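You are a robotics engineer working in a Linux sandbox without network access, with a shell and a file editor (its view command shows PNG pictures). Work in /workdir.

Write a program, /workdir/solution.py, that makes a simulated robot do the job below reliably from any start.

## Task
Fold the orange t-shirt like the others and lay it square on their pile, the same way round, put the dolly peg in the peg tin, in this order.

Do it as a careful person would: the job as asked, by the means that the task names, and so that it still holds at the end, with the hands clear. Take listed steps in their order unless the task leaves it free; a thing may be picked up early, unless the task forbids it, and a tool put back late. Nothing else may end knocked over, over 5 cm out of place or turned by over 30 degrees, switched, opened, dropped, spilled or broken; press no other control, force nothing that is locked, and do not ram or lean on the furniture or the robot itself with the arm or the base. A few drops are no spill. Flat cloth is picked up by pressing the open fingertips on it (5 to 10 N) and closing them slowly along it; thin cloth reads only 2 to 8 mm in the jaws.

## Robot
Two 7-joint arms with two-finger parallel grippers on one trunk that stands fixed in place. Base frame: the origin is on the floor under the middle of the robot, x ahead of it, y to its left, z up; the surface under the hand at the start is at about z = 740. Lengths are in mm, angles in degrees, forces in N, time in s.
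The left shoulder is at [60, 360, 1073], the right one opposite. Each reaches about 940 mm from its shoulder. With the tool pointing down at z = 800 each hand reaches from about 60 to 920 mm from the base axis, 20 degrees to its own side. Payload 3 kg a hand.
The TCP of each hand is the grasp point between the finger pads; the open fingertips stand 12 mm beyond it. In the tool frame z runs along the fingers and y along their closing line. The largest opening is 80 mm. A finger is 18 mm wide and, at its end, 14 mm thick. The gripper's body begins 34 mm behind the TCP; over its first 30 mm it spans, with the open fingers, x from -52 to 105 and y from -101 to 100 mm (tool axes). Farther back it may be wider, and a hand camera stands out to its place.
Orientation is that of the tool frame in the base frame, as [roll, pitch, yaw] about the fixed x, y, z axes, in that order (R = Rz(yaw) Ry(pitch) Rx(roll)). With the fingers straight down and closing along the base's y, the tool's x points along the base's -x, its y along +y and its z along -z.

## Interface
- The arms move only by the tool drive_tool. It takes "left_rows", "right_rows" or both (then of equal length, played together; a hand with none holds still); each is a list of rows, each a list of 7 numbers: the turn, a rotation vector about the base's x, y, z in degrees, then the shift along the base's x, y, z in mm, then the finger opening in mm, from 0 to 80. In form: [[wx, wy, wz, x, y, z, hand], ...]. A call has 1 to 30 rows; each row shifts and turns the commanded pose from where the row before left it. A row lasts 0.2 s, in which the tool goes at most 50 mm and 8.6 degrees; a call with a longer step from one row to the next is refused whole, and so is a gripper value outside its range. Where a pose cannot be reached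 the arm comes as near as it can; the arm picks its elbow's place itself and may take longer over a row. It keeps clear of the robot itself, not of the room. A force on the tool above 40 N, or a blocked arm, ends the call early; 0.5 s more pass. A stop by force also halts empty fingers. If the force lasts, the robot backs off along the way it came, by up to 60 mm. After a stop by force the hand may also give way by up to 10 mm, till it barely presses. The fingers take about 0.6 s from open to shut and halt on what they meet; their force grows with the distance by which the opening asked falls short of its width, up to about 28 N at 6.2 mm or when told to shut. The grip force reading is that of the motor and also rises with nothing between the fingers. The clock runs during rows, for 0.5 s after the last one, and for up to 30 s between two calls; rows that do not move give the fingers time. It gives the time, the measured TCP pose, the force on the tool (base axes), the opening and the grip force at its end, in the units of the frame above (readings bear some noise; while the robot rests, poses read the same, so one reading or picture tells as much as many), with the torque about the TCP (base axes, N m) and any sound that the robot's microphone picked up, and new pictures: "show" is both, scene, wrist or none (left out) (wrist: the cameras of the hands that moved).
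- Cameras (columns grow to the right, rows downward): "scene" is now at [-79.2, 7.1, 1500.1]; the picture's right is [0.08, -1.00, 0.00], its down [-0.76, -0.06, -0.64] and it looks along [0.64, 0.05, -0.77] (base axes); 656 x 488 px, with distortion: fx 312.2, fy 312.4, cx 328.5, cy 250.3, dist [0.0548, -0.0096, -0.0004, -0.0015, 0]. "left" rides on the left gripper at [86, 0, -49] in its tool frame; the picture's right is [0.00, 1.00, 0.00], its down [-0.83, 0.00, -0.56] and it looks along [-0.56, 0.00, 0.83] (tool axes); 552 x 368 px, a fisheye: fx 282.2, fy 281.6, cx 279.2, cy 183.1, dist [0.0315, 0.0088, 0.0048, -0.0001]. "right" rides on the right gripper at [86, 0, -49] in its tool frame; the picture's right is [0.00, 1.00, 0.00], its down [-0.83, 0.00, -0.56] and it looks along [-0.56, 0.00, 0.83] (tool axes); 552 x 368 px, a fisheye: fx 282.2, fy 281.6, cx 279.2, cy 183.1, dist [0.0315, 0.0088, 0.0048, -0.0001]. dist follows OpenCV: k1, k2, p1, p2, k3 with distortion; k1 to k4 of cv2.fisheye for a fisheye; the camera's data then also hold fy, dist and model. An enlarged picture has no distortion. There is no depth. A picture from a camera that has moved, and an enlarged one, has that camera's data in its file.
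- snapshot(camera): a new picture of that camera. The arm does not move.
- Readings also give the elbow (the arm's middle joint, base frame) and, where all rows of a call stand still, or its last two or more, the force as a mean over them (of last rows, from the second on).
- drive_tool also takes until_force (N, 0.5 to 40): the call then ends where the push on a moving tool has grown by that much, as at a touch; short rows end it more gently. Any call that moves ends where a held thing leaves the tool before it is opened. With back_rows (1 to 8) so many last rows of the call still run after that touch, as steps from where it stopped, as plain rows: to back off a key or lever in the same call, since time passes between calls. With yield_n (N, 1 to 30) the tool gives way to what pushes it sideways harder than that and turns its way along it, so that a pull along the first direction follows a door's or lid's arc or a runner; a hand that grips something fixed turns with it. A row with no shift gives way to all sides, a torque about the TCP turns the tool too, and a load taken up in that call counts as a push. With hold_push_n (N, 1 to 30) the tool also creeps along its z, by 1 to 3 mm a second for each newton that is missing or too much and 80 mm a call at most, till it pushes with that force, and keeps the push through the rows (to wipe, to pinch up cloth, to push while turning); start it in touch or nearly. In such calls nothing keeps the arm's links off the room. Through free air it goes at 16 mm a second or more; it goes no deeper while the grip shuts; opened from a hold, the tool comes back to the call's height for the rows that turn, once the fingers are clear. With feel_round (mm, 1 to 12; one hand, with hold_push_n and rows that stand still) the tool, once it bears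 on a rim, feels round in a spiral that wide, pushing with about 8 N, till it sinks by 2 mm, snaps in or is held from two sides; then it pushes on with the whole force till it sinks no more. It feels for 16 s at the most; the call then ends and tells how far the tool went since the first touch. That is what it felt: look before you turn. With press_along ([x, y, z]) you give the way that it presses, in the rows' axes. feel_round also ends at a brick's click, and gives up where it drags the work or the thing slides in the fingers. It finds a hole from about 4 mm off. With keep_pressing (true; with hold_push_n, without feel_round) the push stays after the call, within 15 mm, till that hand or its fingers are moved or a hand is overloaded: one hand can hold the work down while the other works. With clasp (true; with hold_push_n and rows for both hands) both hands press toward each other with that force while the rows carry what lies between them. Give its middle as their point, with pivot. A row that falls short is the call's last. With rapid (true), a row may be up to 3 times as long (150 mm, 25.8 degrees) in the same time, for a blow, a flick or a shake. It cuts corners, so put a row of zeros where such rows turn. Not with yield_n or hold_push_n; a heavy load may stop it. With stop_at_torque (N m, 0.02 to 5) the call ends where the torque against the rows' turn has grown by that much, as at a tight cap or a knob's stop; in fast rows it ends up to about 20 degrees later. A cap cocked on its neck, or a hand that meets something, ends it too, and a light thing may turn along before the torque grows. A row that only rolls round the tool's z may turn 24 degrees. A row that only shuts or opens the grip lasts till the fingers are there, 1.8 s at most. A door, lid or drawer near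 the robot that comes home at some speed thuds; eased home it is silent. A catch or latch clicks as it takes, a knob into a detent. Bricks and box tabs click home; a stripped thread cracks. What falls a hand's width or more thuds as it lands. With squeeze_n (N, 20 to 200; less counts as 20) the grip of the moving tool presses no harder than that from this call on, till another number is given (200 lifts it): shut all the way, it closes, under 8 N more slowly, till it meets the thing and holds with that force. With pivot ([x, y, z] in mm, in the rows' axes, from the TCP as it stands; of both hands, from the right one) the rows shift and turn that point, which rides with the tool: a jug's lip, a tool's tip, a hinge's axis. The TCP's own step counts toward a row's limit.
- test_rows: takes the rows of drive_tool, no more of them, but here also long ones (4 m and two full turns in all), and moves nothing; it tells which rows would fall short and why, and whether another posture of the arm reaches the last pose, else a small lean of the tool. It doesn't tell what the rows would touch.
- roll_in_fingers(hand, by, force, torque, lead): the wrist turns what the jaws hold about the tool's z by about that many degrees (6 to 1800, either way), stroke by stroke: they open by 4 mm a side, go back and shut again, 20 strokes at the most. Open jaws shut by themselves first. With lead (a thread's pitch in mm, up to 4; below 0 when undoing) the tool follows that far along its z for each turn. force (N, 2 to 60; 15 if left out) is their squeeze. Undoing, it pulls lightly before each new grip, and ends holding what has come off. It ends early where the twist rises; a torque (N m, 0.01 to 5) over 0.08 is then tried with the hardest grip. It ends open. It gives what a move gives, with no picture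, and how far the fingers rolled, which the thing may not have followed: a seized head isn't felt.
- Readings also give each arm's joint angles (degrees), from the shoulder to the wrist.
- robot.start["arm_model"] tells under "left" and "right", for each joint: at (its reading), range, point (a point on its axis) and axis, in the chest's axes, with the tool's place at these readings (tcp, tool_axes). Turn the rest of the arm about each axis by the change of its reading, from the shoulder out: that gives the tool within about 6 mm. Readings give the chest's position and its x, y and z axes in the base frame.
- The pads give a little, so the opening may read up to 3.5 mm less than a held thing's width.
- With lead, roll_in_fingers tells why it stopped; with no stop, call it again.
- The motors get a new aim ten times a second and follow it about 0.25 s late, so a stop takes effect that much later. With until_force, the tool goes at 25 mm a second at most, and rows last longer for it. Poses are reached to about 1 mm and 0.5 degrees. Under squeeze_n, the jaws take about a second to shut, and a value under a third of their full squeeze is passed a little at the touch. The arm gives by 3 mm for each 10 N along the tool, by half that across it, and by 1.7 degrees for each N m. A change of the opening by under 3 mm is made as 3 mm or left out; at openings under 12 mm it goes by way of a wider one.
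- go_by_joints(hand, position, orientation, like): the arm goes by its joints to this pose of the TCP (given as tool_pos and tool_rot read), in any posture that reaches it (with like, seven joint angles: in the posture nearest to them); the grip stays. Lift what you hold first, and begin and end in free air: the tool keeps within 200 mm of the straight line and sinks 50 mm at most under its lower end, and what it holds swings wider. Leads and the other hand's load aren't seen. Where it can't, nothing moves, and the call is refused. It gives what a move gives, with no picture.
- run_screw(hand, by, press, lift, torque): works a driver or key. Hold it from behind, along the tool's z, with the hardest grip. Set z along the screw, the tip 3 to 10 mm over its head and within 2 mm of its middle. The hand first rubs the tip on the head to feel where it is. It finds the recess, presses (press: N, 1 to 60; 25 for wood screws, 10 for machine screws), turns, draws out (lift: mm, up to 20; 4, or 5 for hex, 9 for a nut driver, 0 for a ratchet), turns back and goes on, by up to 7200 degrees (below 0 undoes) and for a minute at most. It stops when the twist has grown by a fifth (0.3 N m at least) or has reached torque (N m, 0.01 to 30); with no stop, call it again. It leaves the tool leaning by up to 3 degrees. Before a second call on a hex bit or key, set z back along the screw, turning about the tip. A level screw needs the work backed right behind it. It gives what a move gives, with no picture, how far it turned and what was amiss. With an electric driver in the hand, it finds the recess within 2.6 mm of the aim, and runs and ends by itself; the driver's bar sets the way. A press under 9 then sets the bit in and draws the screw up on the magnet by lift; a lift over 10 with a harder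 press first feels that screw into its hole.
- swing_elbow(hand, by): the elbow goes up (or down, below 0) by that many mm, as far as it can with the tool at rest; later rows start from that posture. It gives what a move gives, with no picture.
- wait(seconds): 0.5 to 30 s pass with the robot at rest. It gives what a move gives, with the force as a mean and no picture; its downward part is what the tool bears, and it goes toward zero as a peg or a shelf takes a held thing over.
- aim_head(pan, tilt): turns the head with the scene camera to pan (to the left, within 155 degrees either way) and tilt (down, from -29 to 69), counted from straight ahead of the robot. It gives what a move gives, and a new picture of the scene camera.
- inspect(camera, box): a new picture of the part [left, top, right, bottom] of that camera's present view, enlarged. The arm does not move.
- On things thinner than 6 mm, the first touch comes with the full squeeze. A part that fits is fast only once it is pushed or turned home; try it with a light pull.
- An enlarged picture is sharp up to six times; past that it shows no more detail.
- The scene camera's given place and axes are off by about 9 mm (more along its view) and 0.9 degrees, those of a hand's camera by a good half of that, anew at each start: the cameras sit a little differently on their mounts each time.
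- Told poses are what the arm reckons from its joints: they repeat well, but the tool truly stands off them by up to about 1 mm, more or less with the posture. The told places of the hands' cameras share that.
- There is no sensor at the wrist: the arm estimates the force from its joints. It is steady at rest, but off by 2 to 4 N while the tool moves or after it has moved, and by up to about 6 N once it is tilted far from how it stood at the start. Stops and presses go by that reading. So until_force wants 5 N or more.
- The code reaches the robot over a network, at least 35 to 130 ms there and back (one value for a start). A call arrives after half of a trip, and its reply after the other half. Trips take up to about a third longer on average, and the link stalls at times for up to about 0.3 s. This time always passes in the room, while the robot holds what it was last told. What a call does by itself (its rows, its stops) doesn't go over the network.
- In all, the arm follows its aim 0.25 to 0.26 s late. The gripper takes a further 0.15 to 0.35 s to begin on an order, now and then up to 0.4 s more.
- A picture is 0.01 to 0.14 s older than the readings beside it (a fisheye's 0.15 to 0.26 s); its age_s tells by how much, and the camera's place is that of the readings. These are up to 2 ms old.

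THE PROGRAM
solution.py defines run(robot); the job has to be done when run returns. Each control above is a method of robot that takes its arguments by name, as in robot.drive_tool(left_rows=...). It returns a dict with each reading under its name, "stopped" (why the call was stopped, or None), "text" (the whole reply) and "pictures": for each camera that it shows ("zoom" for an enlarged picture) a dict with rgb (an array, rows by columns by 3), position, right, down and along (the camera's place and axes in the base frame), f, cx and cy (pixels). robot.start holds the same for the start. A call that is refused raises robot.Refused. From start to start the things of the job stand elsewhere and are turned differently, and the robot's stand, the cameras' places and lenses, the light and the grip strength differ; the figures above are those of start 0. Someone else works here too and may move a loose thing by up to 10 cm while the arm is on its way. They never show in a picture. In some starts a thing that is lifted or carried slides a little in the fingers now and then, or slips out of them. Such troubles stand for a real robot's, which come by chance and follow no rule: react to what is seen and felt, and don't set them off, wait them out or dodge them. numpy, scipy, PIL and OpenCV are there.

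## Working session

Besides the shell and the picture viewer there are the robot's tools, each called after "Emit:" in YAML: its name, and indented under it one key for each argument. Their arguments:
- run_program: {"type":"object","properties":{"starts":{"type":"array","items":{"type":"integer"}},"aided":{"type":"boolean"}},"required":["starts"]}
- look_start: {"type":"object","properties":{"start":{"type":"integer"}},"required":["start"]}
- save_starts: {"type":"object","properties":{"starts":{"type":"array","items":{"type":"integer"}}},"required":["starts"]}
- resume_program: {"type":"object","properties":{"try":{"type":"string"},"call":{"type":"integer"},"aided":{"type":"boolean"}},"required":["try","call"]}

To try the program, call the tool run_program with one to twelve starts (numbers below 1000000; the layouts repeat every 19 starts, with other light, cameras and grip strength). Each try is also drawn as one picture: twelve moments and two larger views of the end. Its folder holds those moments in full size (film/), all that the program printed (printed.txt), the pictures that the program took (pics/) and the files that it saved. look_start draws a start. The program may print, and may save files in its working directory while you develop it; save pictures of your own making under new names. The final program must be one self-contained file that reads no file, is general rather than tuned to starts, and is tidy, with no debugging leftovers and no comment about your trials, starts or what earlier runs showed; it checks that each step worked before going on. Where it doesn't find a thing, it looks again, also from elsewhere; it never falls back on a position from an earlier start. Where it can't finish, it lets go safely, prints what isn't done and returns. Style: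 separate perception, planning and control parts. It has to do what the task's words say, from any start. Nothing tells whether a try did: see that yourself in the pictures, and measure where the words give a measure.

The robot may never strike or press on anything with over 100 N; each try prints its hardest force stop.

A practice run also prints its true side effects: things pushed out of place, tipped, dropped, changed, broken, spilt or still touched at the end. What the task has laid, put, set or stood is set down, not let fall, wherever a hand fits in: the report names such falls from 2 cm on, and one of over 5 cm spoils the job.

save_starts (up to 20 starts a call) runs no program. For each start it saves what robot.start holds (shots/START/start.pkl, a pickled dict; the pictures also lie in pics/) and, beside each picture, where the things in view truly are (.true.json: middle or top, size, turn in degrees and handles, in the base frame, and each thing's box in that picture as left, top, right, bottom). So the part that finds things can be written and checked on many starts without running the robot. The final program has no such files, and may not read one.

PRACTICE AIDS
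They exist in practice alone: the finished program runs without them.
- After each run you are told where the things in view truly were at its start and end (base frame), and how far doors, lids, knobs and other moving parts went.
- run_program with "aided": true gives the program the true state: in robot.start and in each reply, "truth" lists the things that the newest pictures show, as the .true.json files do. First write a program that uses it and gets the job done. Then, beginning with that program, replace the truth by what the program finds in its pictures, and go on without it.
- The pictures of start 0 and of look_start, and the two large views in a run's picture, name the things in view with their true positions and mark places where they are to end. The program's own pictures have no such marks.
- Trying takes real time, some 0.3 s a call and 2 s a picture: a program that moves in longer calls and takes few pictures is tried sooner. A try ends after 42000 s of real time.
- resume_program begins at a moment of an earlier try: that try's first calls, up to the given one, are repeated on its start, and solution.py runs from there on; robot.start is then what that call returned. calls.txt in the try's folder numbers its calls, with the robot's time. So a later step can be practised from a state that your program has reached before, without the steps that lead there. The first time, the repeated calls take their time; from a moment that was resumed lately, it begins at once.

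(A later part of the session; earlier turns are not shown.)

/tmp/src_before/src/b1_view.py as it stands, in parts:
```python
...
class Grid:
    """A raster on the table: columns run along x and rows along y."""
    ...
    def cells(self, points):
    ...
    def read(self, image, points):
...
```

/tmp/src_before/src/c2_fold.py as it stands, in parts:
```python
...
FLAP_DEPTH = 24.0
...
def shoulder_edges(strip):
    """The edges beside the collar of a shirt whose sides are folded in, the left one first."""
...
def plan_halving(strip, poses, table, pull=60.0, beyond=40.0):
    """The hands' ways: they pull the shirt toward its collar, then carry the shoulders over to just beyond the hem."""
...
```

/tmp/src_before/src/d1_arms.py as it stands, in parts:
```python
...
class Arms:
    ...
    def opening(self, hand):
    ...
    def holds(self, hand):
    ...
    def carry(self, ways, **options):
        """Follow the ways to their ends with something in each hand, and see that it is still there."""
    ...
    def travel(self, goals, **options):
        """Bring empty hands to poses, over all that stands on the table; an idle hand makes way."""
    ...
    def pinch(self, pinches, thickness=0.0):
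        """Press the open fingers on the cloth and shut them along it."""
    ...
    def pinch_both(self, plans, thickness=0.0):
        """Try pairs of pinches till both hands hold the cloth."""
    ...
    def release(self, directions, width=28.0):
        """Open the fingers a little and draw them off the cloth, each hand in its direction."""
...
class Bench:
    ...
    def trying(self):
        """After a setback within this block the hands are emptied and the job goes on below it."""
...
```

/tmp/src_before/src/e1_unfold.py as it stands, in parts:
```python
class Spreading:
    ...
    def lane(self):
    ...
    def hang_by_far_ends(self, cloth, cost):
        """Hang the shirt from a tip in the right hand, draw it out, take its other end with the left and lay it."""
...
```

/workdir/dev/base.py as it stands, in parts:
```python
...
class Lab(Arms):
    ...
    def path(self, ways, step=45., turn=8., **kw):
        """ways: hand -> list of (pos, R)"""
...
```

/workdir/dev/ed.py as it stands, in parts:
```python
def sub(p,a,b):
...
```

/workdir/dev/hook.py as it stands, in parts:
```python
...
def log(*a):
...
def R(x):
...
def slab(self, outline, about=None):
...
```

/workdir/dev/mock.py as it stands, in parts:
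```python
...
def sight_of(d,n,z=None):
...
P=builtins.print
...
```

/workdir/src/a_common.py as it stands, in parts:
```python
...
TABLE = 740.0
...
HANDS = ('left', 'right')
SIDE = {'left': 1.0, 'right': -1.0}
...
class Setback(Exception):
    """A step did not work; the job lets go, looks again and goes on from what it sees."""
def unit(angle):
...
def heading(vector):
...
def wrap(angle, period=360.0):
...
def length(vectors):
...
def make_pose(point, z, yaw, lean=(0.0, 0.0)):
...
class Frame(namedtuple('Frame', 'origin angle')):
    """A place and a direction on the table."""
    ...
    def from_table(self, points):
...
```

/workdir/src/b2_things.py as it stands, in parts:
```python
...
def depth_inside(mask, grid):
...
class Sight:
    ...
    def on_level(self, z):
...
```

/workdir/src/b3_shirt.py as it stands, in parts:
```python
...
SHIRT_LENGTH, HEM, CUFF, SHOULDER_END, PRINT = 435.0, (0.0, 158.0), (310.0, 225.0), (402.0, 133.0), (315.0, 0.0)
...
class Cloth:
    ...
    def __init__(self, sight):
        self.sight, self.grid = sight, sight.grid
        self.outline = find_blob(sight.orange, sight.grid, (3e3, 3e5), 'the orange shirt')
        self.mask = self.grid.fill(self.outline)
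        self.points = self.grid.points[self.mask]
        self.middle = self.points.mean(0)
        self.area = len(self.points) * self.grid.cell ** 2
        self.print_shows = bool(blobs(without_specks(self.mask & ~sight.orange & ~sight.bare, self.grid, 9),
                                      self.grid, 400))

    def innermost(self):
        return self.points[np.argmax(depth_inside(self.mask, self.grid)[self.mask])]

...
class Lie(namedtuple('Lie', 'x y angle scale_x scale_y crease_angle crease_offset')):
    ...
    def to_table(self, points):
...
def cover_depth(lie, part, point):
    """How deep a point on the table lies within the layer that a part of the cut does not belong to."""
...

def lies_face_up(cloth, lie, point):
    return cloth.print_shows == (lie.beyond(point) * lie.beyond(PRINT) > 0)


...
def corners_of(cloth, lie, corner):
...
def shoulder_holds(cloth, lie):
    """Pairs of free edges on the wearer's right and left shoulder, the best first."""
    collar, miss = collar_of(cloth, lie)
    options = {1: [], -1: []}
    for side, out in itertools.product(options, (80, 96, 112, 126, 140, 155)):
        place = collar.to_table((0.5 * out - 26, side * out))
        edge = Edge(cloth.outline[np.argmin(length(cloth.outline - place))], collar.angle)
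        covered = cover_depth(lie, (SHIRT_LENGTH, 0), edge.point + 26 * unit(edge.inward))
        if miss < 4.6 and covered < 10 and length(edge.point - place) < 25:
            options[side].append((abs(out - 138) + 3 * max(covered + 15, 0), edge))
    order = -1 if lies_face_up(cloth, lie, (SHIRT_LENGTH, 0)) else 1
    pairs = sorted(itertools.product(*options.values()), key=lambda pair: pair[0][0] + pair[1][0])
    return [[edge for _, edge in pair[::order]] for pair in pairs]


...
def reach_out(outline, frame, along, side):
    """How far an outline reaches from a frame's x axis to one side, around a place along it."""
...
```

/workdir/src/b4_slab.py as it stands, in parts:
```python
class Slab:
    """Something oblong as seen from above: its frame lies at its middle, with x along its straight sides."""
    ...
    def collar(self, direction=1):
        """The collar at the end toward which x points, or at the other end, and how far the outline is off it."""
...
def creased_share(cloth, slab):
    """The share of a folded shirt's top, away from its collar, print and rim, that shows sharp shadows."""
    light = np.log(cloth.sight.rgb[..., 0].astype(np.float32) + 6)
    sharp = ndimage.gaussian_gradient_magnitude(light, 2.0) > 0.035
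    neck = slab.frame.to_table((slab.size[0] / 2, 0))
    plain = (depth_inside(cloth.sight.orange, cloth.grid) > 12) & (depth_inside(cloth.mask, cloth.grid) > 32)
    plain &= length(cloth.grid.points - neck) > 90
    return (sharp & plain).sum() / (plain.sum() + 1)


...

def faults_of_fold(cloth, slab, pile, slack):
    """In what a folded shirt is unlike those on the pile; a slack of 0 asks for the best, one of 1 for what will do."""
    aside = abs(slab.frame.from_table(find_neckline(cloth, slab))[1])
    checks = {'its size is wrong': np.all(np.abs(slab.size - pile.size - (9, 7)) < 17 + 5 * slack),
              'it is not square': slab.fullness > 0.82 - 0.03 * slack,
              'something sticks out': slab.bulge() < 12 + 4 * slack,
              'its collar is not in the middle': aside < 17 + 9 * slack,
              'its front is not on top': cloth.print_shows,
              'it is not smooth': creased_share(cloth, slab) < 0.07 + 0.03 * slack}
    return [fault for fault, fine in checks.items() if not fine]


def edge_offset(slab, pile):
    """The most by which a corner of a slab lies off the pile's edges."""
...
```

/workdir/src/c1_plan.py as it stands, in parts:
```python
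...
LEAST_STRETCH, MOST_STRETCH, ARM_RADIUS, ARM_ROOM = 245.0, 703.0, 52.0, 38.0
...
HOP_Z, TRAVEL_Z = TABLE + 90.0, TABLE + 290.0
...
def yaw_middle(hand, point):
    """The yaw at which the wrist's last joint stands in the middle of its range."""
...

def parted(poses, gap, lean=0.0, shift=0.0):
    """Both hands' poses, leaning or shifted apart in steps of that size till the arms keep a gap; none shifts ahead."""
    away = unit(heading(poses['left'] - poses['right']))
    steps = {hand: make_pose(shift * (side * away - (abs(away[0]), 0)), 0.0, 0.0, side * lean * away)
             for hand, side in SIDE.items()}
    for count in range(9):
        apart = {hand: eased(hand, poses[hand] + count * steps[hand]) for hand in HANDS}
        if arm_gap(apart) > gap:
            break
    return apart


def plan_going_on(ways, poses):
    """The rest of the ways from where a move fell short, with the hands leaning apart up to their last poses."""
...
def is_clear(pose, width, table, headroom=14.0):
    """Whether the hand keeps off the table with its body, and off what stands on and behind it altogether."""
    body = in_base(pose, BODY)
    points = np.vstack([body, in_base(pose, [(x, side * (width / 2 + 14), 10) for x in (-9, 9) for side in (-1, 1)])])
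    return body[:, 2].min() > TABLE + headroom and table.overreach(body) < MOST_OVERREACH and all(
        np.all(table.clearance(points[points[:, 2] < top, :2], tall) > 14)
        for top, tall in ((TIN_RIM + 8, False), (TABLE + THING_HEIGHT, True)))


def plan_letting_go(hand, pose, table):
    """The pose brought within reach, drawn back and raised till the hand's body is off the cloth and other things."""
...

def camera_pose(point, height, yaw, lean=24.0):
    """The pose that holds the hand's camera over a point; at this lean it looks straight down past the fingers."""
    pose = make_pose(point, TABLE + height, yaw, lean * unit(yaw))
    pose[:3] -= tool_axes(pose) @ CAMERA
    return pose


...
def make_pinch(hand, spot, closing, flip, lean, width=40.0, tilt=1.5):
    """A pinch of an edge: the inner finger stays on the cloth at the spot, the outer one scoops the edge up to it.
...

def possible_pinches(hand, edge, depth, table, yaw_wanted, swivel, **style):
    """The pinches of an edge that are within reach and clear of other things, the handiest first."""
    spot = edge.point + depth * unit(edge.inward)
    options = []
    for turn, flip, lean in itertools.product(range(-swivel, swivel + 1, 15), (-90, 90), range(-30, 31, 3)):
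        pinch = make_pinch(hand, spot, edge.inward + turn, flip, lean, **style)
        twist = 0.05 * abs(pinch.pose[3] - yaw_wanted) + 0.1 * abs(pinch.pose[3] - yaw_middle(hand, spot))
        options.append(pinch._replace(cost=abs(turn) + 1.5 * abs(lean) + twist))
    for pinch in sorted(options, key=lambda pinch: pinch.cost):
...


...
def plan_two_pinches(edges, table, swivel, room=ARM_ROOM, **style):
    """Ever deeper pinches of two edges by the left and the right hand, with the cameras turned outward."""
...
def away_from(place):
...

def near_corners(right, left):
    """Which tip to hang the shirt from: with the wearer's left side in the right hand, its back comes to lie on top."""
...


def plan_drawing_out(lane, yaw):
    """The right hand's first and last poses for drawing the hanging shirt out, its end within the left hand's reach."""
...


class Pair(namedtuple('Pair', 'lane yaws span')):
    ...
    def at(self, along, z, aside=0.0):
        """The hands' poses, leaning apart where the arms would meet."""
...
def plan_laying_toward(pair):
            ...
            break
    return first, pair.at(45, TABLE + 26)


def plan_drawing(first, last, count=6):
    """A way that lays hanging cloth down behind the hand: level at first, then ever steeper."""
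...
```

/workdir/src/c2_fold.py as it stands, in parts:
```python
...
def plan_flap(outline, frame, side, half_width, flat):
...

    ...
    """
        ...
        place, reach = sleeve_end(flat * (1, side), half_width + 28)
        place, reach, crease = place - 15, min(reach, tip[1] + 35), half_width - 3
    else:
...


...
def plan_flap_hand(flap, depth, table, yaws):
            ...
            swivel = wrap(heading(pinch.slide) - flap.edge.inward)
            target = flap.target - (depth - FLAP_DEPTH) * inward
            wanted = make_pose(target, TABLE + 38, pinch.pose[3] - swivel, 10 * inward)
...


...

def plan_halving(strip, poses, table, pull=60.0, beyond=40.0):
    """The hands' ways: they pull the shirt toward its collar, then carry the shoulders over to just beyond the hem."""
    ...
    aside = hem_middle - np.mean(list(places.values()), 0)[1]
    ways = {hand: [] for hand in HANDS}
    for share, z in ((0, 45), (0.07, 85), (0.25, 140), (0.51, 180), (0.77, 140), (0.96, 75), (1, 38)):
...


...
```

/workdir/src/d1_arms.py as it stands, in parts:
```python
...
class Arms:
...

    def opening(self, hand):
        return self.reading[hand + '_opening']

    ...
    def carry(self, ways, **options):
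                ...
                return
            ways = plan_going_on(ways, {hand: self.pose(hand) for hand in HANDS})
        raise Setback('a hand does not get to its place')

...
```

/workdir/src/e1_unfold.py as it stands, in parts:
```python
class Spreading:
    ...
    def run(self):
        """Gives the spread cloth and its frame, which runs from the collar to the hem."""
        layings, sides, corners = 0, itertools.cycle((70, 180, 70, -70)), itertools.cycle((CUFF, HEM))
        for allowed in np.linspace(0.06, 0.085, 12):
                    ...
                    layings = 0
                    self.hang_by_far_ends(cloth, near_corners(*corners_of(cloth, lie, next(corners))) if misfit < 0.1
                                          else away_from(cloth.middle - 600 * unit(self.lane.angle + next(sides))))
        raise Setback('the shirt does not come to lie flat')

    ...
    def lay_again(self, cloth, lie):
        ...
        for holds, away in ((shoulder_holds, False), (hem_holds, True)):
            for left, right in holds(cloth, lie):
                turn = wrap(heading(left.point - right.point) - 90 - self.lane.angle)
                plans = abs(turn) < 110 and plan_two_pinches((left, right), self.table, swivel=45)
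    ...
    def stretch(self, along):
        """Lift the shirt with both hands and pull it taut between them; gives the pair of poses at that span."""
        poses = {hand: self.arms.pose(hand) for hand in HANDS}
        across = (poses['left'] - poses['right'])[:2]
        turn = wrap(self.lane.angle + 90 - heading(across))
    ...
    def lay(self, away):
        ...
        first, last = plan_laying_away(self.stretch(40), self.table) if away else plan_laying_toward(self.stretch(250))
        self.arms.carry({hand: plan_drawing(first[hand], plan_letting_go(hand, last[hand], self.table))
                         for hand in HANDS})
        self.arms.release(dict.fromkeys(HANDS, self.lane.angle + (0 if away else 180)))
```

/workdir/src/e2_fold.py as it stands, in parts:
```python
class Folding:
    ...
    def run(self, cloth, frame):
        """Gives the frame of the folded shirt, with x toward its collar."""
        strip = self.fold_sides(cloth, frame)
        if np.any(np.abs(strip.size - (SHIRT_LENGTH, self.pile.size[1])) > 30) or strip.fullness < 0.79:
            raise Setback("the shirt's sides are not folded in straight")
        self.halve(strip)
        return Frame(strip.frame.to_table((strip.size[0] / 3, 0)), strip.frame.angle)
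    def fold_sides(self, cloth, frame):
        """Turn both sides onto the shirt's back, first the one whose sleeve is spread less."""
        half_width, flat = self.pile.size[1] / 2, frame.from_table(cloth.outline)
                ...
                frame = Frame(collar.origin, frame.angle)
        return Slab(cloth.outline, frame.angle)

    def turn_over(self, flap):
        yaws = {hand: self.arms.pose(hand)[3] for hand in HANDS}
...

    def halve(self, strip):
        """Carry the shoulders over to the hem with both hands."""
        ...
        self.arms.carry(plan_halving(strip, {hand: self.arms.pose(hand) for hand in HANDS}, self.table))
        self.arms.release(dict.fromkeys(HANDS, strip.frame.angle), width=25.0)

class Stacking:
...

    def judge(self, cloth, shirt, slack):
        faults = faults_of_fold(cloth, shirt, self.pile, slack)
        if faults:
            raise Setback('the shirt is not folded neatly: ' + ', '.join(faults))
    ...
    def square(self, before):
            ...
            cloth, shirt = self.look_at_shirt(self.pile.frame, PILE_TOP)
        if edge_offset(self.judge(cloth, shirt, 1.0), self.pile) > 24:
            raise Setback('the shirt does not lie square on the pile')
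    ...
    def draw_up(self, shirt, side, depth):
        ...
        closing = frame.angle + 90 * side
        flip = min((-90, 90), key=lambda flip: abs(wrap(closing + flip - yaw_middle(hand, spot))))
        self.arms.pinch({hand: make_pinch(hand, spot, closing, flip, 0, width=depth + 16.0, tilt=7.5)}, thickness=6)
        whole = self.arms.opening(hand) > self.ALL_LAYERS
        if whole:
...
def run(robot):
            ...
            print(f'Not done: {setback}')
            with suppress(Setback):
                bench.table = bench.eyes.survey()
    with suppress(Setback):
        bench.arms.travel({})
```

```bash
cd /workdir && cat dev/grow.py; python dev/grow.py 037 038 2>&1 | tail -30; cat dev/story.py
```

```text
import re,glob,sys,numpy as np
for f in sorted(sum((glob.glob(f'/workdir/runs/{r}_*/log.txt') for r in sys.argv[1:]),[])):
    last=None;seq=None
    for l in list(open(f))+['PRINT']:
        if l.startswith('LOOK'): n=int(l.split()[1])
        m=re.match(r'  FOLD \[(\d+), (\d+)\] full 0(\S+)\d bulge (\d+) neckline \[.*?, (-?\d+)\] creased \S+ off (\[.*?\]) (\S+) edge (\d+)',l)
        if m:
            last='%s %s %s b%s n%s'%m.groups()[:5]
            if seq is not None: seq.append(last+' %s %s e%s'%m.groups()[5:])
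        if 'FOLD push' in l and seq: seq.append(l[11:].strip().replace(' ',''))
        if 'draw_up.carry' in l and seq is None: seq=[f.split('/')[3].replace('_start',':')+':%d'%n,last]
        if seq and (l.startswith('PRINT') or l.startswith('STACKED')): print(' | '.join(seq),l.strip()[-20:]); seq=None
037:247:86 | 222 184 .87 b7 n16 | 222 189 .88 b7 n6 [1, -5] 0.9 e11 | [-69,-71][-7,9] STACKED
037:248:13 | 237 180 .89 b5 n-12 | 230 190 .86 b7 n-4 [4, -9] -0.9 e17 | [-79,-74][-10,16] | 232 187 .88 b6 n-6 [0, -9] -2.4 e18 | [-80,47][3,10] STACKED
037:255:26 | 234 180 .85 b9 n-4 | 225 183 .87 b14 n-8 [-1, -2] 0.3 e6 | [-63,-65][-12,5] STACKED
037:256:39 | 215 179 .90 b4 n8 | 232 193 .83 b12 n6 [0, 9] 2.3 e22 | [-60,-62][-13,2] STACKED
037:259:39 | 221 175 .89 b4 n-10 | 217 186 .89 b4 n6 [-1, 3] -0.4 e8 | [-75,-52][-6,2] STACKED
037:261:13 | 229 196 .88 b6 n-8 | 227 204 .86 b8 n-6 [-3, -5] -0.2 e18 | [-75,-74][-7,7] STACKED
037:263:45 | 231 185 .84 b7 n-8 | 219 186 .87 b9 n-16 [1, 2] 3.0 e12 | [-74,-67][-12,3] STACKED
037:264:13 | 219 174 .90 b4 n-4 | 214 180 .89 b6 n-14 [1, 4] 2.4 e8 | [-62,-59][-14,3] STACKED
038:266:58 | 224 186 .87 b5 n-12 | 220 199 .84 b11 n-14 [-1, 2] 1.5 e15 | [-70,-70][-9,6] STACKED
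038:268:45 | 229 176 .85 b8 n-12 | 215 189 .86 b6 n-26 [4, 2] 5.2 e17 | [-66,-55][-20,5] | 223 189 .84 b8 n-38 [-2, 1] 4.9 e16 | [-75,-53][-10,4] is not in the middle
038:268:62 | 208 176 .91 b4 n-4 | 214 186 .86 b7 n-16 [2, 0] 8.9 e20 | [-80,45][12,11] | 211 186 .86 b6 n-16 [3, 2] 4.4 e14 | [-66,-60][-3,4] STACKED
038:269:13 | 236 195 .84 b7 n-4 | 228 200 .86 b6 n-2 [5, -1] -2.4 e16 | [-73,-62][-16,2] | 229 209 .83 b12 n-4 [0, -3] -4.8 e27 | [-87,-57][-2,-3] y: its size is wrong
038:270:44 | 223 197 .89 b4 n-8 | 219 203 .85 b10 n26 [-5, 0] 0.0 e14 | [-59,-73][-20,4] | 219 197 .90 b5 n-18 [-8, 1] -1.0 e13 | [-87,65][10,5] STACKED
038:272:25 | 228 186 .87 b6 n6 | 224 192 .87 b5 n0 [-5, -1] 6.9 e21 | [-97,43][13,14] | 219 194 .88 b4 n2 [-3, 4] 3.6 e18 | [-71,-62][-8,1] STACKED
038:273:29 | 210 168 .86 b9 n-12 | 206 182 .81 b17 n-6 [-2, 6] 7.8 e21 | [-57,-55][-18,9] | 207 180 .84 b15 n4 [-13, 7] -4.5 e25 | [-83,45][11,0] e square on the pile
038:273:50 | 228 183 .85 b8 n10 | 233 179 .85 b8 n14 [-1, 2] 3.7 e15 | [-61,-61][-10,8] | 230 181 .86 b6 n12 [-3, 2] 3.9 e15 | [-93,44][8,6] STACKED
038:276:13 | 225 179 .86 b6 n10 | 217 193 .86 b8 n0 [4, 1] 0.8 e10 | [-70,-58][-13,5] | 220 195 .86 b6 n-4 [-2, 0] -1.0 e10 | [-74,55][4,-1] STACKED
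038:277:34 | 225 171 .87 b10 n-2 | 220 180 .87 b9 n-2 [3, 6] -0.2 e8 | [-71,-49][-10,-4] STACKED
038:281:25 | 235 192 .88 b6 n-4 | 228 196 .88 b7 n-2 [1, -6] 5.9 e26 | [-75,-77][-12,16] | 233 196 .86 b9 n0 [-4, -5] 2.6 e19 | [-80,53][9,13] | 233 200 .86 b9 n2 [-5, 0] 1.4 e16 | [-73,61][3,5] STACKED
038:284:23 | 225 196 .91 b3 n0 | 224 210 .88 b8 n0 [1, -4] 4.8 e28 | [-73,-75][-9,6] y: its size is wrong
038:284:68 | 221 173 .90 b3 n-4 | 223 192 .84 b9 n-20 [2, 8] 0.1 e15 | [-66,-56][-14,0] | 226 197 .84 b10 n-24 [-4, 6] -0.4 e16 | [-84,51][6,-2] STACKED
import sys,re
for s in sys.argv[2:]:
    out=[]
    for l in open(f'/workdir/runs/{sys.argv[1]}_start{s}/log.txt'):
        w=None
        if l.startswith('LOOK'): w='|'+l.split()[1]
        elif l.startswith('  FIT'): w=re.search(r'misfit 0?(\S+)\d',l)[1]+('P' if l.strip().endswith('True') and 'FIT False' in l else '')
        elif l.startswith('PRINT'): w='!'+l[15:].strip().replace('the shirt ','')[:42]+'!'
        elif l.startswith('MOUNTS'): w='survey'
        elif l.strip() in('STRIP','STACKED','PEGDONE'): w=l.strip()
        elif l.startswith('t='):
            who=l.split()[1]
            if who.endswith('pinch.pinch') and float(re.findall(r' w([\d.]+)',l)[0])<30: w={'take_tip':'tip','pinch_both':'both','turn_over':'flap','draw_up':'up','fetch':'fp'}[who.split('.')[0]]+'/'.join(re.findall(r' w([\d.]+)',l))
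            elif who.endswith('lay.release'): w='lay'
            elif who.endswith('fetch.release'): w='fetch'
            elif who.endswith('stretch.carry') and 'stretch' in last:
                p=[list(map(int,x)) for x in re.findall(r'[lr]\[(-?\d+), (-?\d+)',l)]; w='span%d'%(((p[0][0]-p[1][0])**2+(p[0][1]-p[1][1])**2)**.5)+('T' if p[0][0]+p[1][0]>1000 else '')
            last=who
        if w and (not out or out[-1]!=w): out.append(w)
    print('==',s,' '.join(out))
```

```bash
cd /workdir && cp -r src /tmp/src_038 && cat > /tmp/e.py <<'EOF'
exec(open('/workdir/dev/ed.py').read())
# 1 sleeves
sub('src/c2_fold.py',"place, reach, crease = place - 15, min(reach, tip[1] + 35), half_width - 3",
    "place, reach, crease = max(place, tip[0]) - 15, min(reach, tip[1] + 35, CUFF[1] + 3), half_width - 3")
sub('src/c2_fold.py',"target = flap.target - (depth - FLAP_DEPTH) * inward","target = flap.target - (depth - FLAP_DEPTH + 0.15 * abs(swivel)) * inward")
# 2 halving
between('src/c2_fold.py',"def plan_halving","    ways = {hand: [] for hand in HANDS}",'''def plan_halving(strip, collar, offset, poses, table, pull=60.0, beyond=40.0):
    """The hands' ways: they pull the shirt toward its collar, then carry the shoulders over to just beyond the hem.

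    The collar is to end by that offset to the left of the hem's middle.
    """
    frame = strip.frame
    places = {hand: frame.from_table(pose[:2]) for hand, pose in poses.items()}
    hem_middle = np.mean([side * reach_out(strip.outline, frame, strip.size[0] / 2 - 30, side) for side in (1, -1)])
    between = np.mean(list(places.values()), 0)[1]
    aside = hem_middle + offset - np.clip(frame.from_table(collar)[1], between - 12, between + 12)
''')
between('src/e2_fold.py',"        strip = self.fold_sides(cloth, frame)","        if np.any","        strip, collar = self.fold_sides(cloth, frame)\n")
sub('src/e2_fold.py',"self.halve(strip)","self.halve(strip, collar)")
sub('src/e2_fold.py','''"""Turn both sides onto the shirt's back, first the one whose sleeve is spread less."""''',
    '''"""Turn both sides onto the back, first the one whose sleeve is spread less; gives the strip and its collar."""''')
sub('src/e2_fold.py',"        return Slab(cloth.outline, frame.angle)\n\n    def turn_over","        return Slab(cloth.outline, frame.angle), frame.origin\n\n    def turn_over")
between('src/e2_fold.py',"    def halve(self, strip):","        self.arms.release(dict.fromkeys(HANDS, strip",'''    def halve(self, strip, collar):
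        """Carry the shoulders over to the hem, a little away from the pile: the upper half slides toward it later."""
        edges = shoulder_edges(strip)
        for room in (ARM_ROOM, 1.6 * ARM_ROOM):
            with self.bench.trying():
                plans = (plan_two_pinches(edges, self.table, swivel, room, tilt=4.0) for swivel in (0, 30))
                self.arms.pinch_both(next(filter(None, plans), []), thickness=3)
                break
            self.arms.travel({})
        else:
            raise Setback("the shirt's shoulders could not be pinched")
        offset = 6 * np.sign(self.pile.frame.from_table(strip.frame.origin)[1])
        self.arms.carry(plan_halving(strip, collar, offset, self.arms.poses(), self.table))
''')
sub('src/d1_arms.py',"    def opening(self, hand):","    def poses(self):\n        return {hand: self.pose(hand) for hand in HANDS}\n\n    def opening(self, hand):")
sub('src/d1_arms.py',"plan_going_on(ways, {hand: self.pose(hand) for hand in HANDS})","plan_going_on(ways, self.poses())")
sub('src/e1_unfold.py',"        poses = {hand: self.arms.pose(hand) for hand in HANDS}\n","        poses = self.arms.poses()\n")
# 3 judge
sub('src/b4_slab.py',"def faults_of_fold(cloth, slab, pile, slack):","def faults_of_fold(cloth, slab, size, slack):")
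sub('src/b4_slab.py',"np.abs(slab.size - pile.size - (9, 7))","np.abs(slab.size - size)")
between('src/e2_fold.py',"    def judge(","        if faults:",'''    def judge(self, cloth, shirt, slack, on_pile=False):
        """The pile's top looks a little smaller than the pile is, and a shirt gets wider as it is drawn onto it."""
        faults = faults_of_fold(cloth, shirt, self.pile.size + ((9, 7) if on_pile else (11, 0)), slack)
''')
sub('src/e2_fold.py',"edge_offset(self.judge(cloth, shirt, 1.0), self.pile)","edge_offset(self.judge(cloth, shirt, 1.0, on_pile=True), self.pile)")
# 5 parted
between('src/c1_plan.py',"def parted(","    for count in range(9):",'''def parted(poses, gap, lean=0.0, shift=0.0):
    """Both hands' poses, leaning or shifted apart in steps of that size till the arms keep a gap.

    Far from the robot neither hand shifts ahead, and near it neither shifts back.
    """
    away = unit(heading(poses['left'] - poses['right']))
    back = np.copysign(away[0], (poses['left'][0] + poses['right'][0]) / 2 - 500)
    steps = {hand: make_pose(shift * (side * away - (back, 0)), 0.0, 0.0, side * lean * away)
             for hand, side in SIDE.items()}
''')
# 6
sub('src/c1_plan.py',"return first, pair.at(45, TABLE + 26)","return first, pair.at(60, TABLE + 26)")
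# 7
sub('src/c1_plan.py',"tall) > 14)","tall) > 12)")
sub('src/c1_plan.py',"def camera_pose(",'''def plan_setting_down(hand, way, table):
    """A way with its last stretch kept off what stands on the table."""
    return way[:-1] + [plan_letting_go(hand, pose, table) for pose in np.linspace(*way[-2:], 5)[2:]]


def camera_pose(''')
sub('src/e1_unfold.py','''        self.arms.carry({hand: plan_drawing(first[hand], plan_letting_go(hand, last[hand], self.table))
                         for hand in HANDS})
''','''        ways = {hand: plan_drawing(first[hand], plan_letting_go(hand, last[hand], self.table)) for hand in HANDS}
        self.arms.carry({hand: plan_setting_down(hand, way, self.table) for hand, way in ways.items()})
''')
sub('src/d1_arms.py','''                with suppress(Setback):
                    arms.carry({hand: [make_pose(pose[:2] + share * shift, z, pose[3], pose[4:])
                                       for share, z in ((0, max(pose[2], HOP_Z)), (1, HOP_Z), (1, TABLE + 38))]
                                for hand, pose in poses.items()})
''','''                ways = {hand: [make_pose(pose[:2] + share * shift, z, pose[3], pose[4:])
                               for share, z in ((0, max(pose[2], HOP_Z)), (1, HOP_Z), (1, TABLE + 38))]
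                        for hand, pose in poses.items()}
                with suppress(Setback):
                    arms.carry({hand: plan_setting_down(hand, way, self.table) for hand, way in ways.items()})
''')
# 8
between('src/c1_plan.py',"def near_corners(","def plan_drawing_out",'''def near_corners(liked, other):
    """Which tip to hang the shirt from, given two pairs of corners on the wearer's right and left.

    With the wearer's left side in the right hand, the shirt's back comes to lie on top.
    """
    return lambda point: 3 * np.min(length(np.vstack([liked, other]) - point) + (120, 0, 160, 40))


''')
sub('src/e1_unfold.py',"        layings, sides, corners = 0, itertools.cycle((70, 180, 70, -70)), itertools.cycle((CUFF, HEM))",
 "        layings, sides, kinds = 0, itertools.cycle((-60, 70, 180)), itertools.cycle(((CUFF, HEM), (HEM, CUFF)))")
between('src/e1_unfold.py',"                    self.hang_by_far_ends(cloth, near_corners","        raise Setback('the shirt does not come to lie flat')",'''                    if misfit < 0.1:
                        cost = near_corners(*(corners_of(cloth, lie, kind) for kind in next(kinds)))
                    else:
                        cost = away_from(cloth.middle - 600 * unit(self.lane.angle + next(sides)))
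                    self.hang_by_far_ends(cloth, cost)
''')
sub('src/e1_unfold.py',"            for left, right in holds(cloth, lie):\n","""            pairs = holds(cloth, lie)
            if print_may_be_covered(cloth, lie):
                pairs += [pair[::-1] for pair in pairs]
            for left, right in pairs:
""")
sub('src/b3_shirt.py',"def lies_face_up(",'''def print_may_be_covered(cloth, lie):
    return not cloth.print_shows and cover_depth(lie, PRINT, lie.to_table(np.array(PRINT))) > 10


def lies_face_up(''')
# 9
sub('src/b3_shirt.py',"        self.points = self.grid.points[self.mask]\n","        self.depth = depth_inside(self.mask, self.grid)\n        self.points = self.grid.points[self.mask]\n")
sub('src/b3_shirt.py',"np.argmax(depth_inside(self.mask, self.grid)[self.mask])","np.argmax(self.depth[self.mask])")
sub('src/b4_slab.py',"(depth_inside(cloth.mask, cloth.grid) > 32)","(cloth.depth > 32)")
sub('src/b3_shirt.py','''        covered = cover_depth(lie, (SHIRT_LENGTH, 0), edge.point + 26 * unit(edge.inward))
        if miss < 4.6 and covered < 10 and length(edge.point - place) < 25:
''','''        spot = edge.point + 26 * unit(edge.inward)
        covered = cover_depth(lie, (SHIRT_LENGTH, 0), spot)
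        on_cloth = length(edge.point - place) < 25 and cloth.grid.read(cloth.depth, [spot])[0] > 12
        if miss < 4.6 and covered < 10 and on_cloth:
''')
# 4 fetch
sub('src/c1_plan.py',"def possible_pinches(",'''def plan_upright_pinch(hand, spot, closing, **style):
    """A pinch where nothing is in the hand's way."""
    flip = min((-90, 90), key=lambda flip: abs(wrap(closing + flip - yaw_middle(hand, spot))))
    return make_pinch(hand, spot, closing, flip, 0, **style)


def possible_pinches(''')
sub('src/e2_fold.py','''        flip = min((-90, 90), key=lambda flip: abs(wrap(closing + flip - yaw_middle(hand, spot))))
        self.arms.pinch({hand: make_pinch(hand, spot, closing, flip, 0, width=depth + 16.0, tilt=7.5)}, thickness=6)
''','''        self.arms.pinch({hand: plan_upright_pinch(hand, spot, closing, width=depth + 16.0, tilt=7.5)}, thickness=6)
''')
EOF
python /tmp/e.py; grep -n "fetch" runs/038_start269/log.txt | head -30; grep -n -A16 "^PEG$" runs/038_start269/log.txt | cut -c1-170 | tail -5; grep -n "bring\|take\.\|work.take\|LOOK" runs/038_start269/log.txt | tail -22 | cut -c1-160
```

```text
13:t=42/42 fetch.look.travel r[457, 127, 1060, 135, -17, 17] f[2, -1, 1] w80.1 g0 
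15:t=48/49 open_up.fetch.travel r[491, 84, 795, 0, 0, 0] f[1, -1, 2] w40.0 g0 
16:t=49/66 put_shirt_on_pile.open_up.fetch r[491, 85, 797, 0, 0, 0] f[0, -1, 1] w3.6 g12 
17:t=54/110 open_up.fetch.carry r[307, -340, 1180, -69, 0, 0] f[0, 1, 0] w3.6 g12 
18:t=58/146 open_up.fetch.carry r[680, -196, 794, -69, 0, 0] f[-1, -1, 1] w3.6 g12 
19:t=60/161 open_up.fetch.release r[679, -196, 794, -69, 0, 0] f[0, -2, 1] w59.8 g0 
20:t=61/171 open_up.fetch.release r[702, -187, 862, -69, 0, 0] f[1, 0, 0] w59.8 g0 
173:t=388/1672 fetch.look.travel r[415, -676, 1060, 135, -17, 17] f[2, 0, 2] w79.8 g0 
176:t=396/1678 fetch.pinch.pinch r[436, -724, 845, 0, 0, 0] f[0, 1, 3] w49.9 g0 
177:t=402/1703 fetch.pinch.pinch r[436, -724, 822, 0, 0, 0] f[-1, -1, 3] w0.0 g27 
179:t=407/1706 fetch.look.travel r[494, -722, 1060, 0, 24, 0] f[-1, -1, 1] w80.1 g0 
182:t=411/1709 fetch.pinch.pinch r[440, -721, 845, 0, 0, 0] f[0, 0, 3] w49.9 g0 
183:t=417/1731 fetch.pinch.pinch r[440, -720, 821, 0, 0, 0] f[0, -1, 2] w0.0 g27 
185:t=421/1733 fetch.look.travel r[499, -721, 1060, 0, 24, 0] f[-1, 0, 2] w80.1 g0 
188:t=427/1738 fetch.pinch.pinch r[440, -721, 846, 0, 0, 0] f[1, 0, 2] w49.9 g0 
189:t=433/1763 fetch.pinch.pinch r[440, -722, 820, 0, 0, 0] f[0, 0, 1] w0.0 g27 
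191:t=437/1766 fetch.look.travel r[498, -721, 1060, 0, 24, 0] f[-2, -1, 0] w79.8 g0 
194:t=443/1770 fetch.pinch.pinch r[440, -720, 845, 0, 0, 0] f[-1, 0, 3] w49.7 g0 
195:t=449/1790 fetch.pinch.pinch r[440, -720, 822, 0, 0, 0] f[1, 1, 3] w0.0 g24 
196:t=454/1792 look.fetch.carry r[306, -341, 1179, -69, 0, 0] f[0, -2, 1] w0.0 g24 
207:t=496/1827 fetch.look.travel r[415, -676, 1061, 135, -17, 17] f[1, 0, 2] w80.1 g0 
210:t=504/1833 fetch.pinch.pinch r[436, -724, 846, 0, 0, 0] f[1, 0, 2] w49.9 g0 
211:t=510/1856 fetch.pinch.pinch r[437, -724, 819, 0, 0, 0] f[1, 0, 3] w0.0 g26 
213:t=515/1862 fetch.look.travel r[494, -724, 1060, 0, 24, 0] f[-1, -1, 1] w80.1 g0 
216:t=519/1865 fetch.pinch.pinch r[440, -719, 845, 0, 0, 0] f[1, 0, 3] w49.9 g0 
217:t=525/1878 fetch.pinch.pinch r[439, -720, 823, 0, 0, 0] f[0, 0, 3] w0.0 g24 
219:t=529/1880 fetch.look.travel r[498, -720, 1060, 0, 24, 0] f[-2, 0, 1] w80.1 g0 
222:t=534/1884 fetch.pinch.pinch r[440, -721, 846, 0, 0, 0] f[0, 0, 2] w49.9 g0 
223:t=540/1903 fetch.pinch.pinch r[441, -721, 821, 0, 0, 0] f[0, 0, 3] w0.0 g26 
225:t=544/1906 fetch.look.travel r[498, -721, 1060, 0, 24, 0] f[-1, -1, 1] w79.6 g0 
1001-t=3068/6520 work.bring.open_and_rise r[744, -641, 823, 71, -4, -11] f[1, 0, 0] w29.4 g0 
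1002-t=3070/6521 look.travel.rise r[744, -640, 1031, 71, -4, -11] f[0, 0, -1] w79.8 g0 
1003-t=3072/6523 look.look.travel r[760, -584, 1040, 75, 6, 23] f[0, 1, 2] w79.8 g0 
1004-LOOK 139 call 1404 [[504, -687, 790], [503, -767, 793], [446, -817, 794], [448, -774, 799]] [541, -732, 783] 0.28 825.0
1005-  SLAB [746, -637] 65.7 [134, 106] 0.803
907:LOOK 125 call 1263 [[504, -687, 790], [503, -767, 793], [446, -817, 794], [448, -775, 800]] [541, -732, 783] 0.28 825.0
914:LOOK 126 call 1271 [[504, -687, 790], [503, -767, 793], [446, -817, 794], [448, -775, 800]] [541, -732, 783] 0.28 825.0
923:LOOK 127 call 1290 [[504, -687, 790], [503, -767, 793], [446, -817, 794], [448, -775, 800]] [541, -732, 783] 0.28 825.0
929:LOOK 128 call 1298 [[504, -687, 790], [503, -767, 793], [446, -817, 794], [448, -775, 800]] [541, -732, 783] 0.28 825.0
935:LOOK 129 call 1305 [[504, -687, 790], [503, -767, 793], [446, -817, 794], [448, -775, 800]] [541, -732, 783] 0.28 825.0
941:LOOK 130 call 1313 [[504, -687, 790], [503, -767, 793], [446, -817, 794], [448, -774, 799]] [541, -732, 783] 0.28 825.0
948:LOOK 131 call 1321 [[504, -687, 790], [503, -767, 793], [446, -817, 794], [448, -774, 799]] [541, -732, 783] 0.28 825.0
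957:LOOK 132 call 1340 [[504, -687, 790], [503, -767, 793], [446, -817, 794], [448, -774, 799]] [541, -732, 783] 0.28 825.0
963:LOOK 133 call 1348 [[504, -687, 790], [503, -767, 793], [446, -817, 794], [448, -774, 799]] [541, -732, 783] 0.28 825.0
969:LOOK 134 call 1355 [[504, -687, 790], [503, -767, 793], [446, -817, 794], [448, -774, 799]] [541, -732, 783] 0.28 825.0
975:LOOK 135 call 1363 [[504, -687, 790], [503, -767, 793], [446, -817, 794], [448, -774, 799]] [541, -732, 783] 0.28 825.0
991:LOOK 136 call 1387 [[504, -687, 790], [503, -767, 793], [446, -817, 794], [448, -774, 799]] [541, -732, 783] 0.28 825.0
994:LOOK 137 call 1391 [[504, -687, 790], [503, -767, 793], [446, -817, 794], [448, -774, 799]] [541, -732, 783] 0.28 825.0
995:t=3054/6504 work.take.travel r[774, 0, 788, 48, -8, -9] f[2, 1, -1] w39.8 g0 
996:t=3056/6506 f.work.take r[774, 1, 754, 48, -8, -9] f[1, 1, 2] w39.8 g0 
997:t=3058/6507 f.work.take r[774, 2, 754, 48, -8, -9] f[1, 2, 1] w11.7 g35 
998:t=3064/6515 work.bring.carry r[742, -642, 797, 71, -4, -11] f[1, 1, -1] w11.7 g35 
999:LOOK 138 call 1398 [[504, -687, 790], [503, -767, 793], [446, -817, 794], [448, -774, 799]] [541, -732, 783] 0.28 825.0
1000:t=3066/6519 f.work.bring r[744, -641, 760, 71, -4, -11] f[0, -1, 3] w11.4 g35 
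1001:t=3068/6520 work.bring.open_and_rise r[744, -641, 823, 71, -4, -11] f[1, 0, 0] w29.4 g0 
1004:LOOK 139 call 1404 [[504, -687, 790], [503, -767, 793], [446, -817, 794], [448, -774, 799]] [541, -732, 783] 0.28 825.0
1007:LOOK 140 call 1406 [[504, -687, 790], [503, -767, 793], [446, -817, 794], [448, -774, 799]] [541, -732, 783] 0.28 825.0
```

```bash
cd /workdir && grep -h "f.work.take" runs/03[4-8]_*/log.txt | grep -v "w39\|w40" | sed 's/.* \([lr]\[.*\]\) f.* \(w.*\)/\1 \2/' | awk '{print $(NF-1)}' | tr '\n' ' '; cat > dev/held.py <<'EOF'
exec(open('/workdir/dev/mock.py').read())
ims=[]
for d in sorted(sum((glob.glob(f'/workdir/runs/{r}_*') for r in sys.argv[1:]),[])):
    L=open(d+'/log.txt').read().split('\n')
    for a,b in zip(L,L[1:]):
        if 'bring.carry' in a and b.startswith('LOOK'):
            pose=np.array(eval(re.search(r'[lr](\[.*?\])',a)[1]),float); n=int(b.split()[1])
            s=sight_of(os.path.basename(d),n); tr=[t for t in s.truth or [] if 'dolly' in t['name']]
            F=Frame(pose[:2],pose[3]); s2=s.on_level(pose[2]-3)
            g=Grid((-110,-50),(110,50),1.).points; c=s2.grid.cells(F.to_table(g)).astype(np.float32)
            im=cv2.remap(s2.rgb,c,None,cv2.INTER_LINEAR); m=cv2.remap((np.dstack([s2.wood,s2.yellow,s2.seen])*(255,160,90)).astype(np.uint8),c,None,cv2.INTER_NEAREST)
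            ims.append(np.vstack([im,m])[...,::-1])
            out=[]
            if 'held_offset' in globals():
                try: out=R(held_offset(s,pose))
                except Setback as e: out=str(e)
            P(d[14:],n,R(pose),[(R(F.from_table(t['centre'][:2])),R(t['centre'][2]-pose[2]),t.get('tilt')) for t in tr],out)
while len(ims)%6: ims.append(ims[0]*0)
cv2.imwrite('/workdir/pics/a.png',np.vstack([np.hstack(ims[i:i+6]) for i in range(0,len(ims),6)]))
EOF
python dev/held.py 037 038
```

```text
w15.0 w15.0 w14.7 w14.8 w15.2 w15.2 w14.9 w15.4 w14.8 w15.1 w14.8 w14.8 w14.6 w15.2 w15.2 w15.2 w14.8 w14.8 w14.8 w14.8 w15.1 w15.3 w14.8 w15.1 w15.2 w15.2 w15.1 w15.1 w15.2 w15.0 w14.7 w14.8 w15.0 w0.0 w15.0 w14.8 w15.4 w14.8 w15.0 w15.4 w14.8 w11.7 w15.0 w14.8 w15.2 w15.1 w15.0 w15.0 w14.8 w14.8 w14.8 w14.8 w15.2 w15.2 w15.1 w14.9 w15.1 w15.0 037_start247 92 [719, -389, 794, 88, 0, 0] [([0, 0], -5, 1)] []
037_start248 20 [657, -453, 795, 69, 0, 0] [([0, 0], -6, 0)] []
037_start255 32 [770, -360, 795, 119, 0, 0] [([-1, 0], -6, 0)] []
037_start256 45 [657, -278, 796, 125, 0, 0] [([-1, -1], -6, 0)] []
037_start257 140 [862, -400, 799, 71, -8, -4] [([1, -1], -6, 6)] []
037_start258 160 [745, -219, 796, 90, 0, 12] [([-3, 0], -11, 1)] []
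037_start259 45 [672, -350, 795, 108, 0, 0] [([1, 0], -5, 1)] []
037_start261 21 [705, -449, 796, 74, 0, 0] [([0, 1], -6, 0)] []
037_start263 49 [652, -544, 797, 69, 0, 0] [([1, -1], -6, 0)] []
037_start264 17 [667, -220, 801, -61, -19, 10] [([2, 1], -6, 12)] []
038_start266 64 [719, -387, 796, 88, 0, 0] [([-3, 0], -5, 0)] []
038_start268 69 [812, -406, 796, 103, 0, 0] [([0, -1], -5, 0)] []
038_start269 138 [742, -642, 797, 71, -4, -11] [([53, 1], -6, 0)] []
038_start270 49 [697, -647, 795, 87, 0, 0] [([1, 0], -5, 0)] []
038_start271 77 [628, -456, 796, 80, 0, 0] [([-1, 0], -9, 2)] []
038_start272 32 [854, -354, 798, 101, -6, -1] [([-1, 0], -5, 6)] []
038_start273 59 [763, -510, 795, 118, 0, 0] [([0, -1], -5, 0)] []
038_start276 20 [861, -398, 798, 71, -8, -4] [([-1, -1], -6, 6)] []
038_start277 40 [744, -222, 796, 90, 0, 0] [([-1, 0], -6, 1)] []
038_start279 68 [680, -466, 795, 106, 0, 0] [([0, 0], -5, 1)] []
038_start281 33 [693, -547, 796, -59, 0, 0] [([-2, 0], -4, 0)] []
038_start284 75 [784, -486, 796, 70, 0, 0] [([1, 0], -10, 4)] []
```

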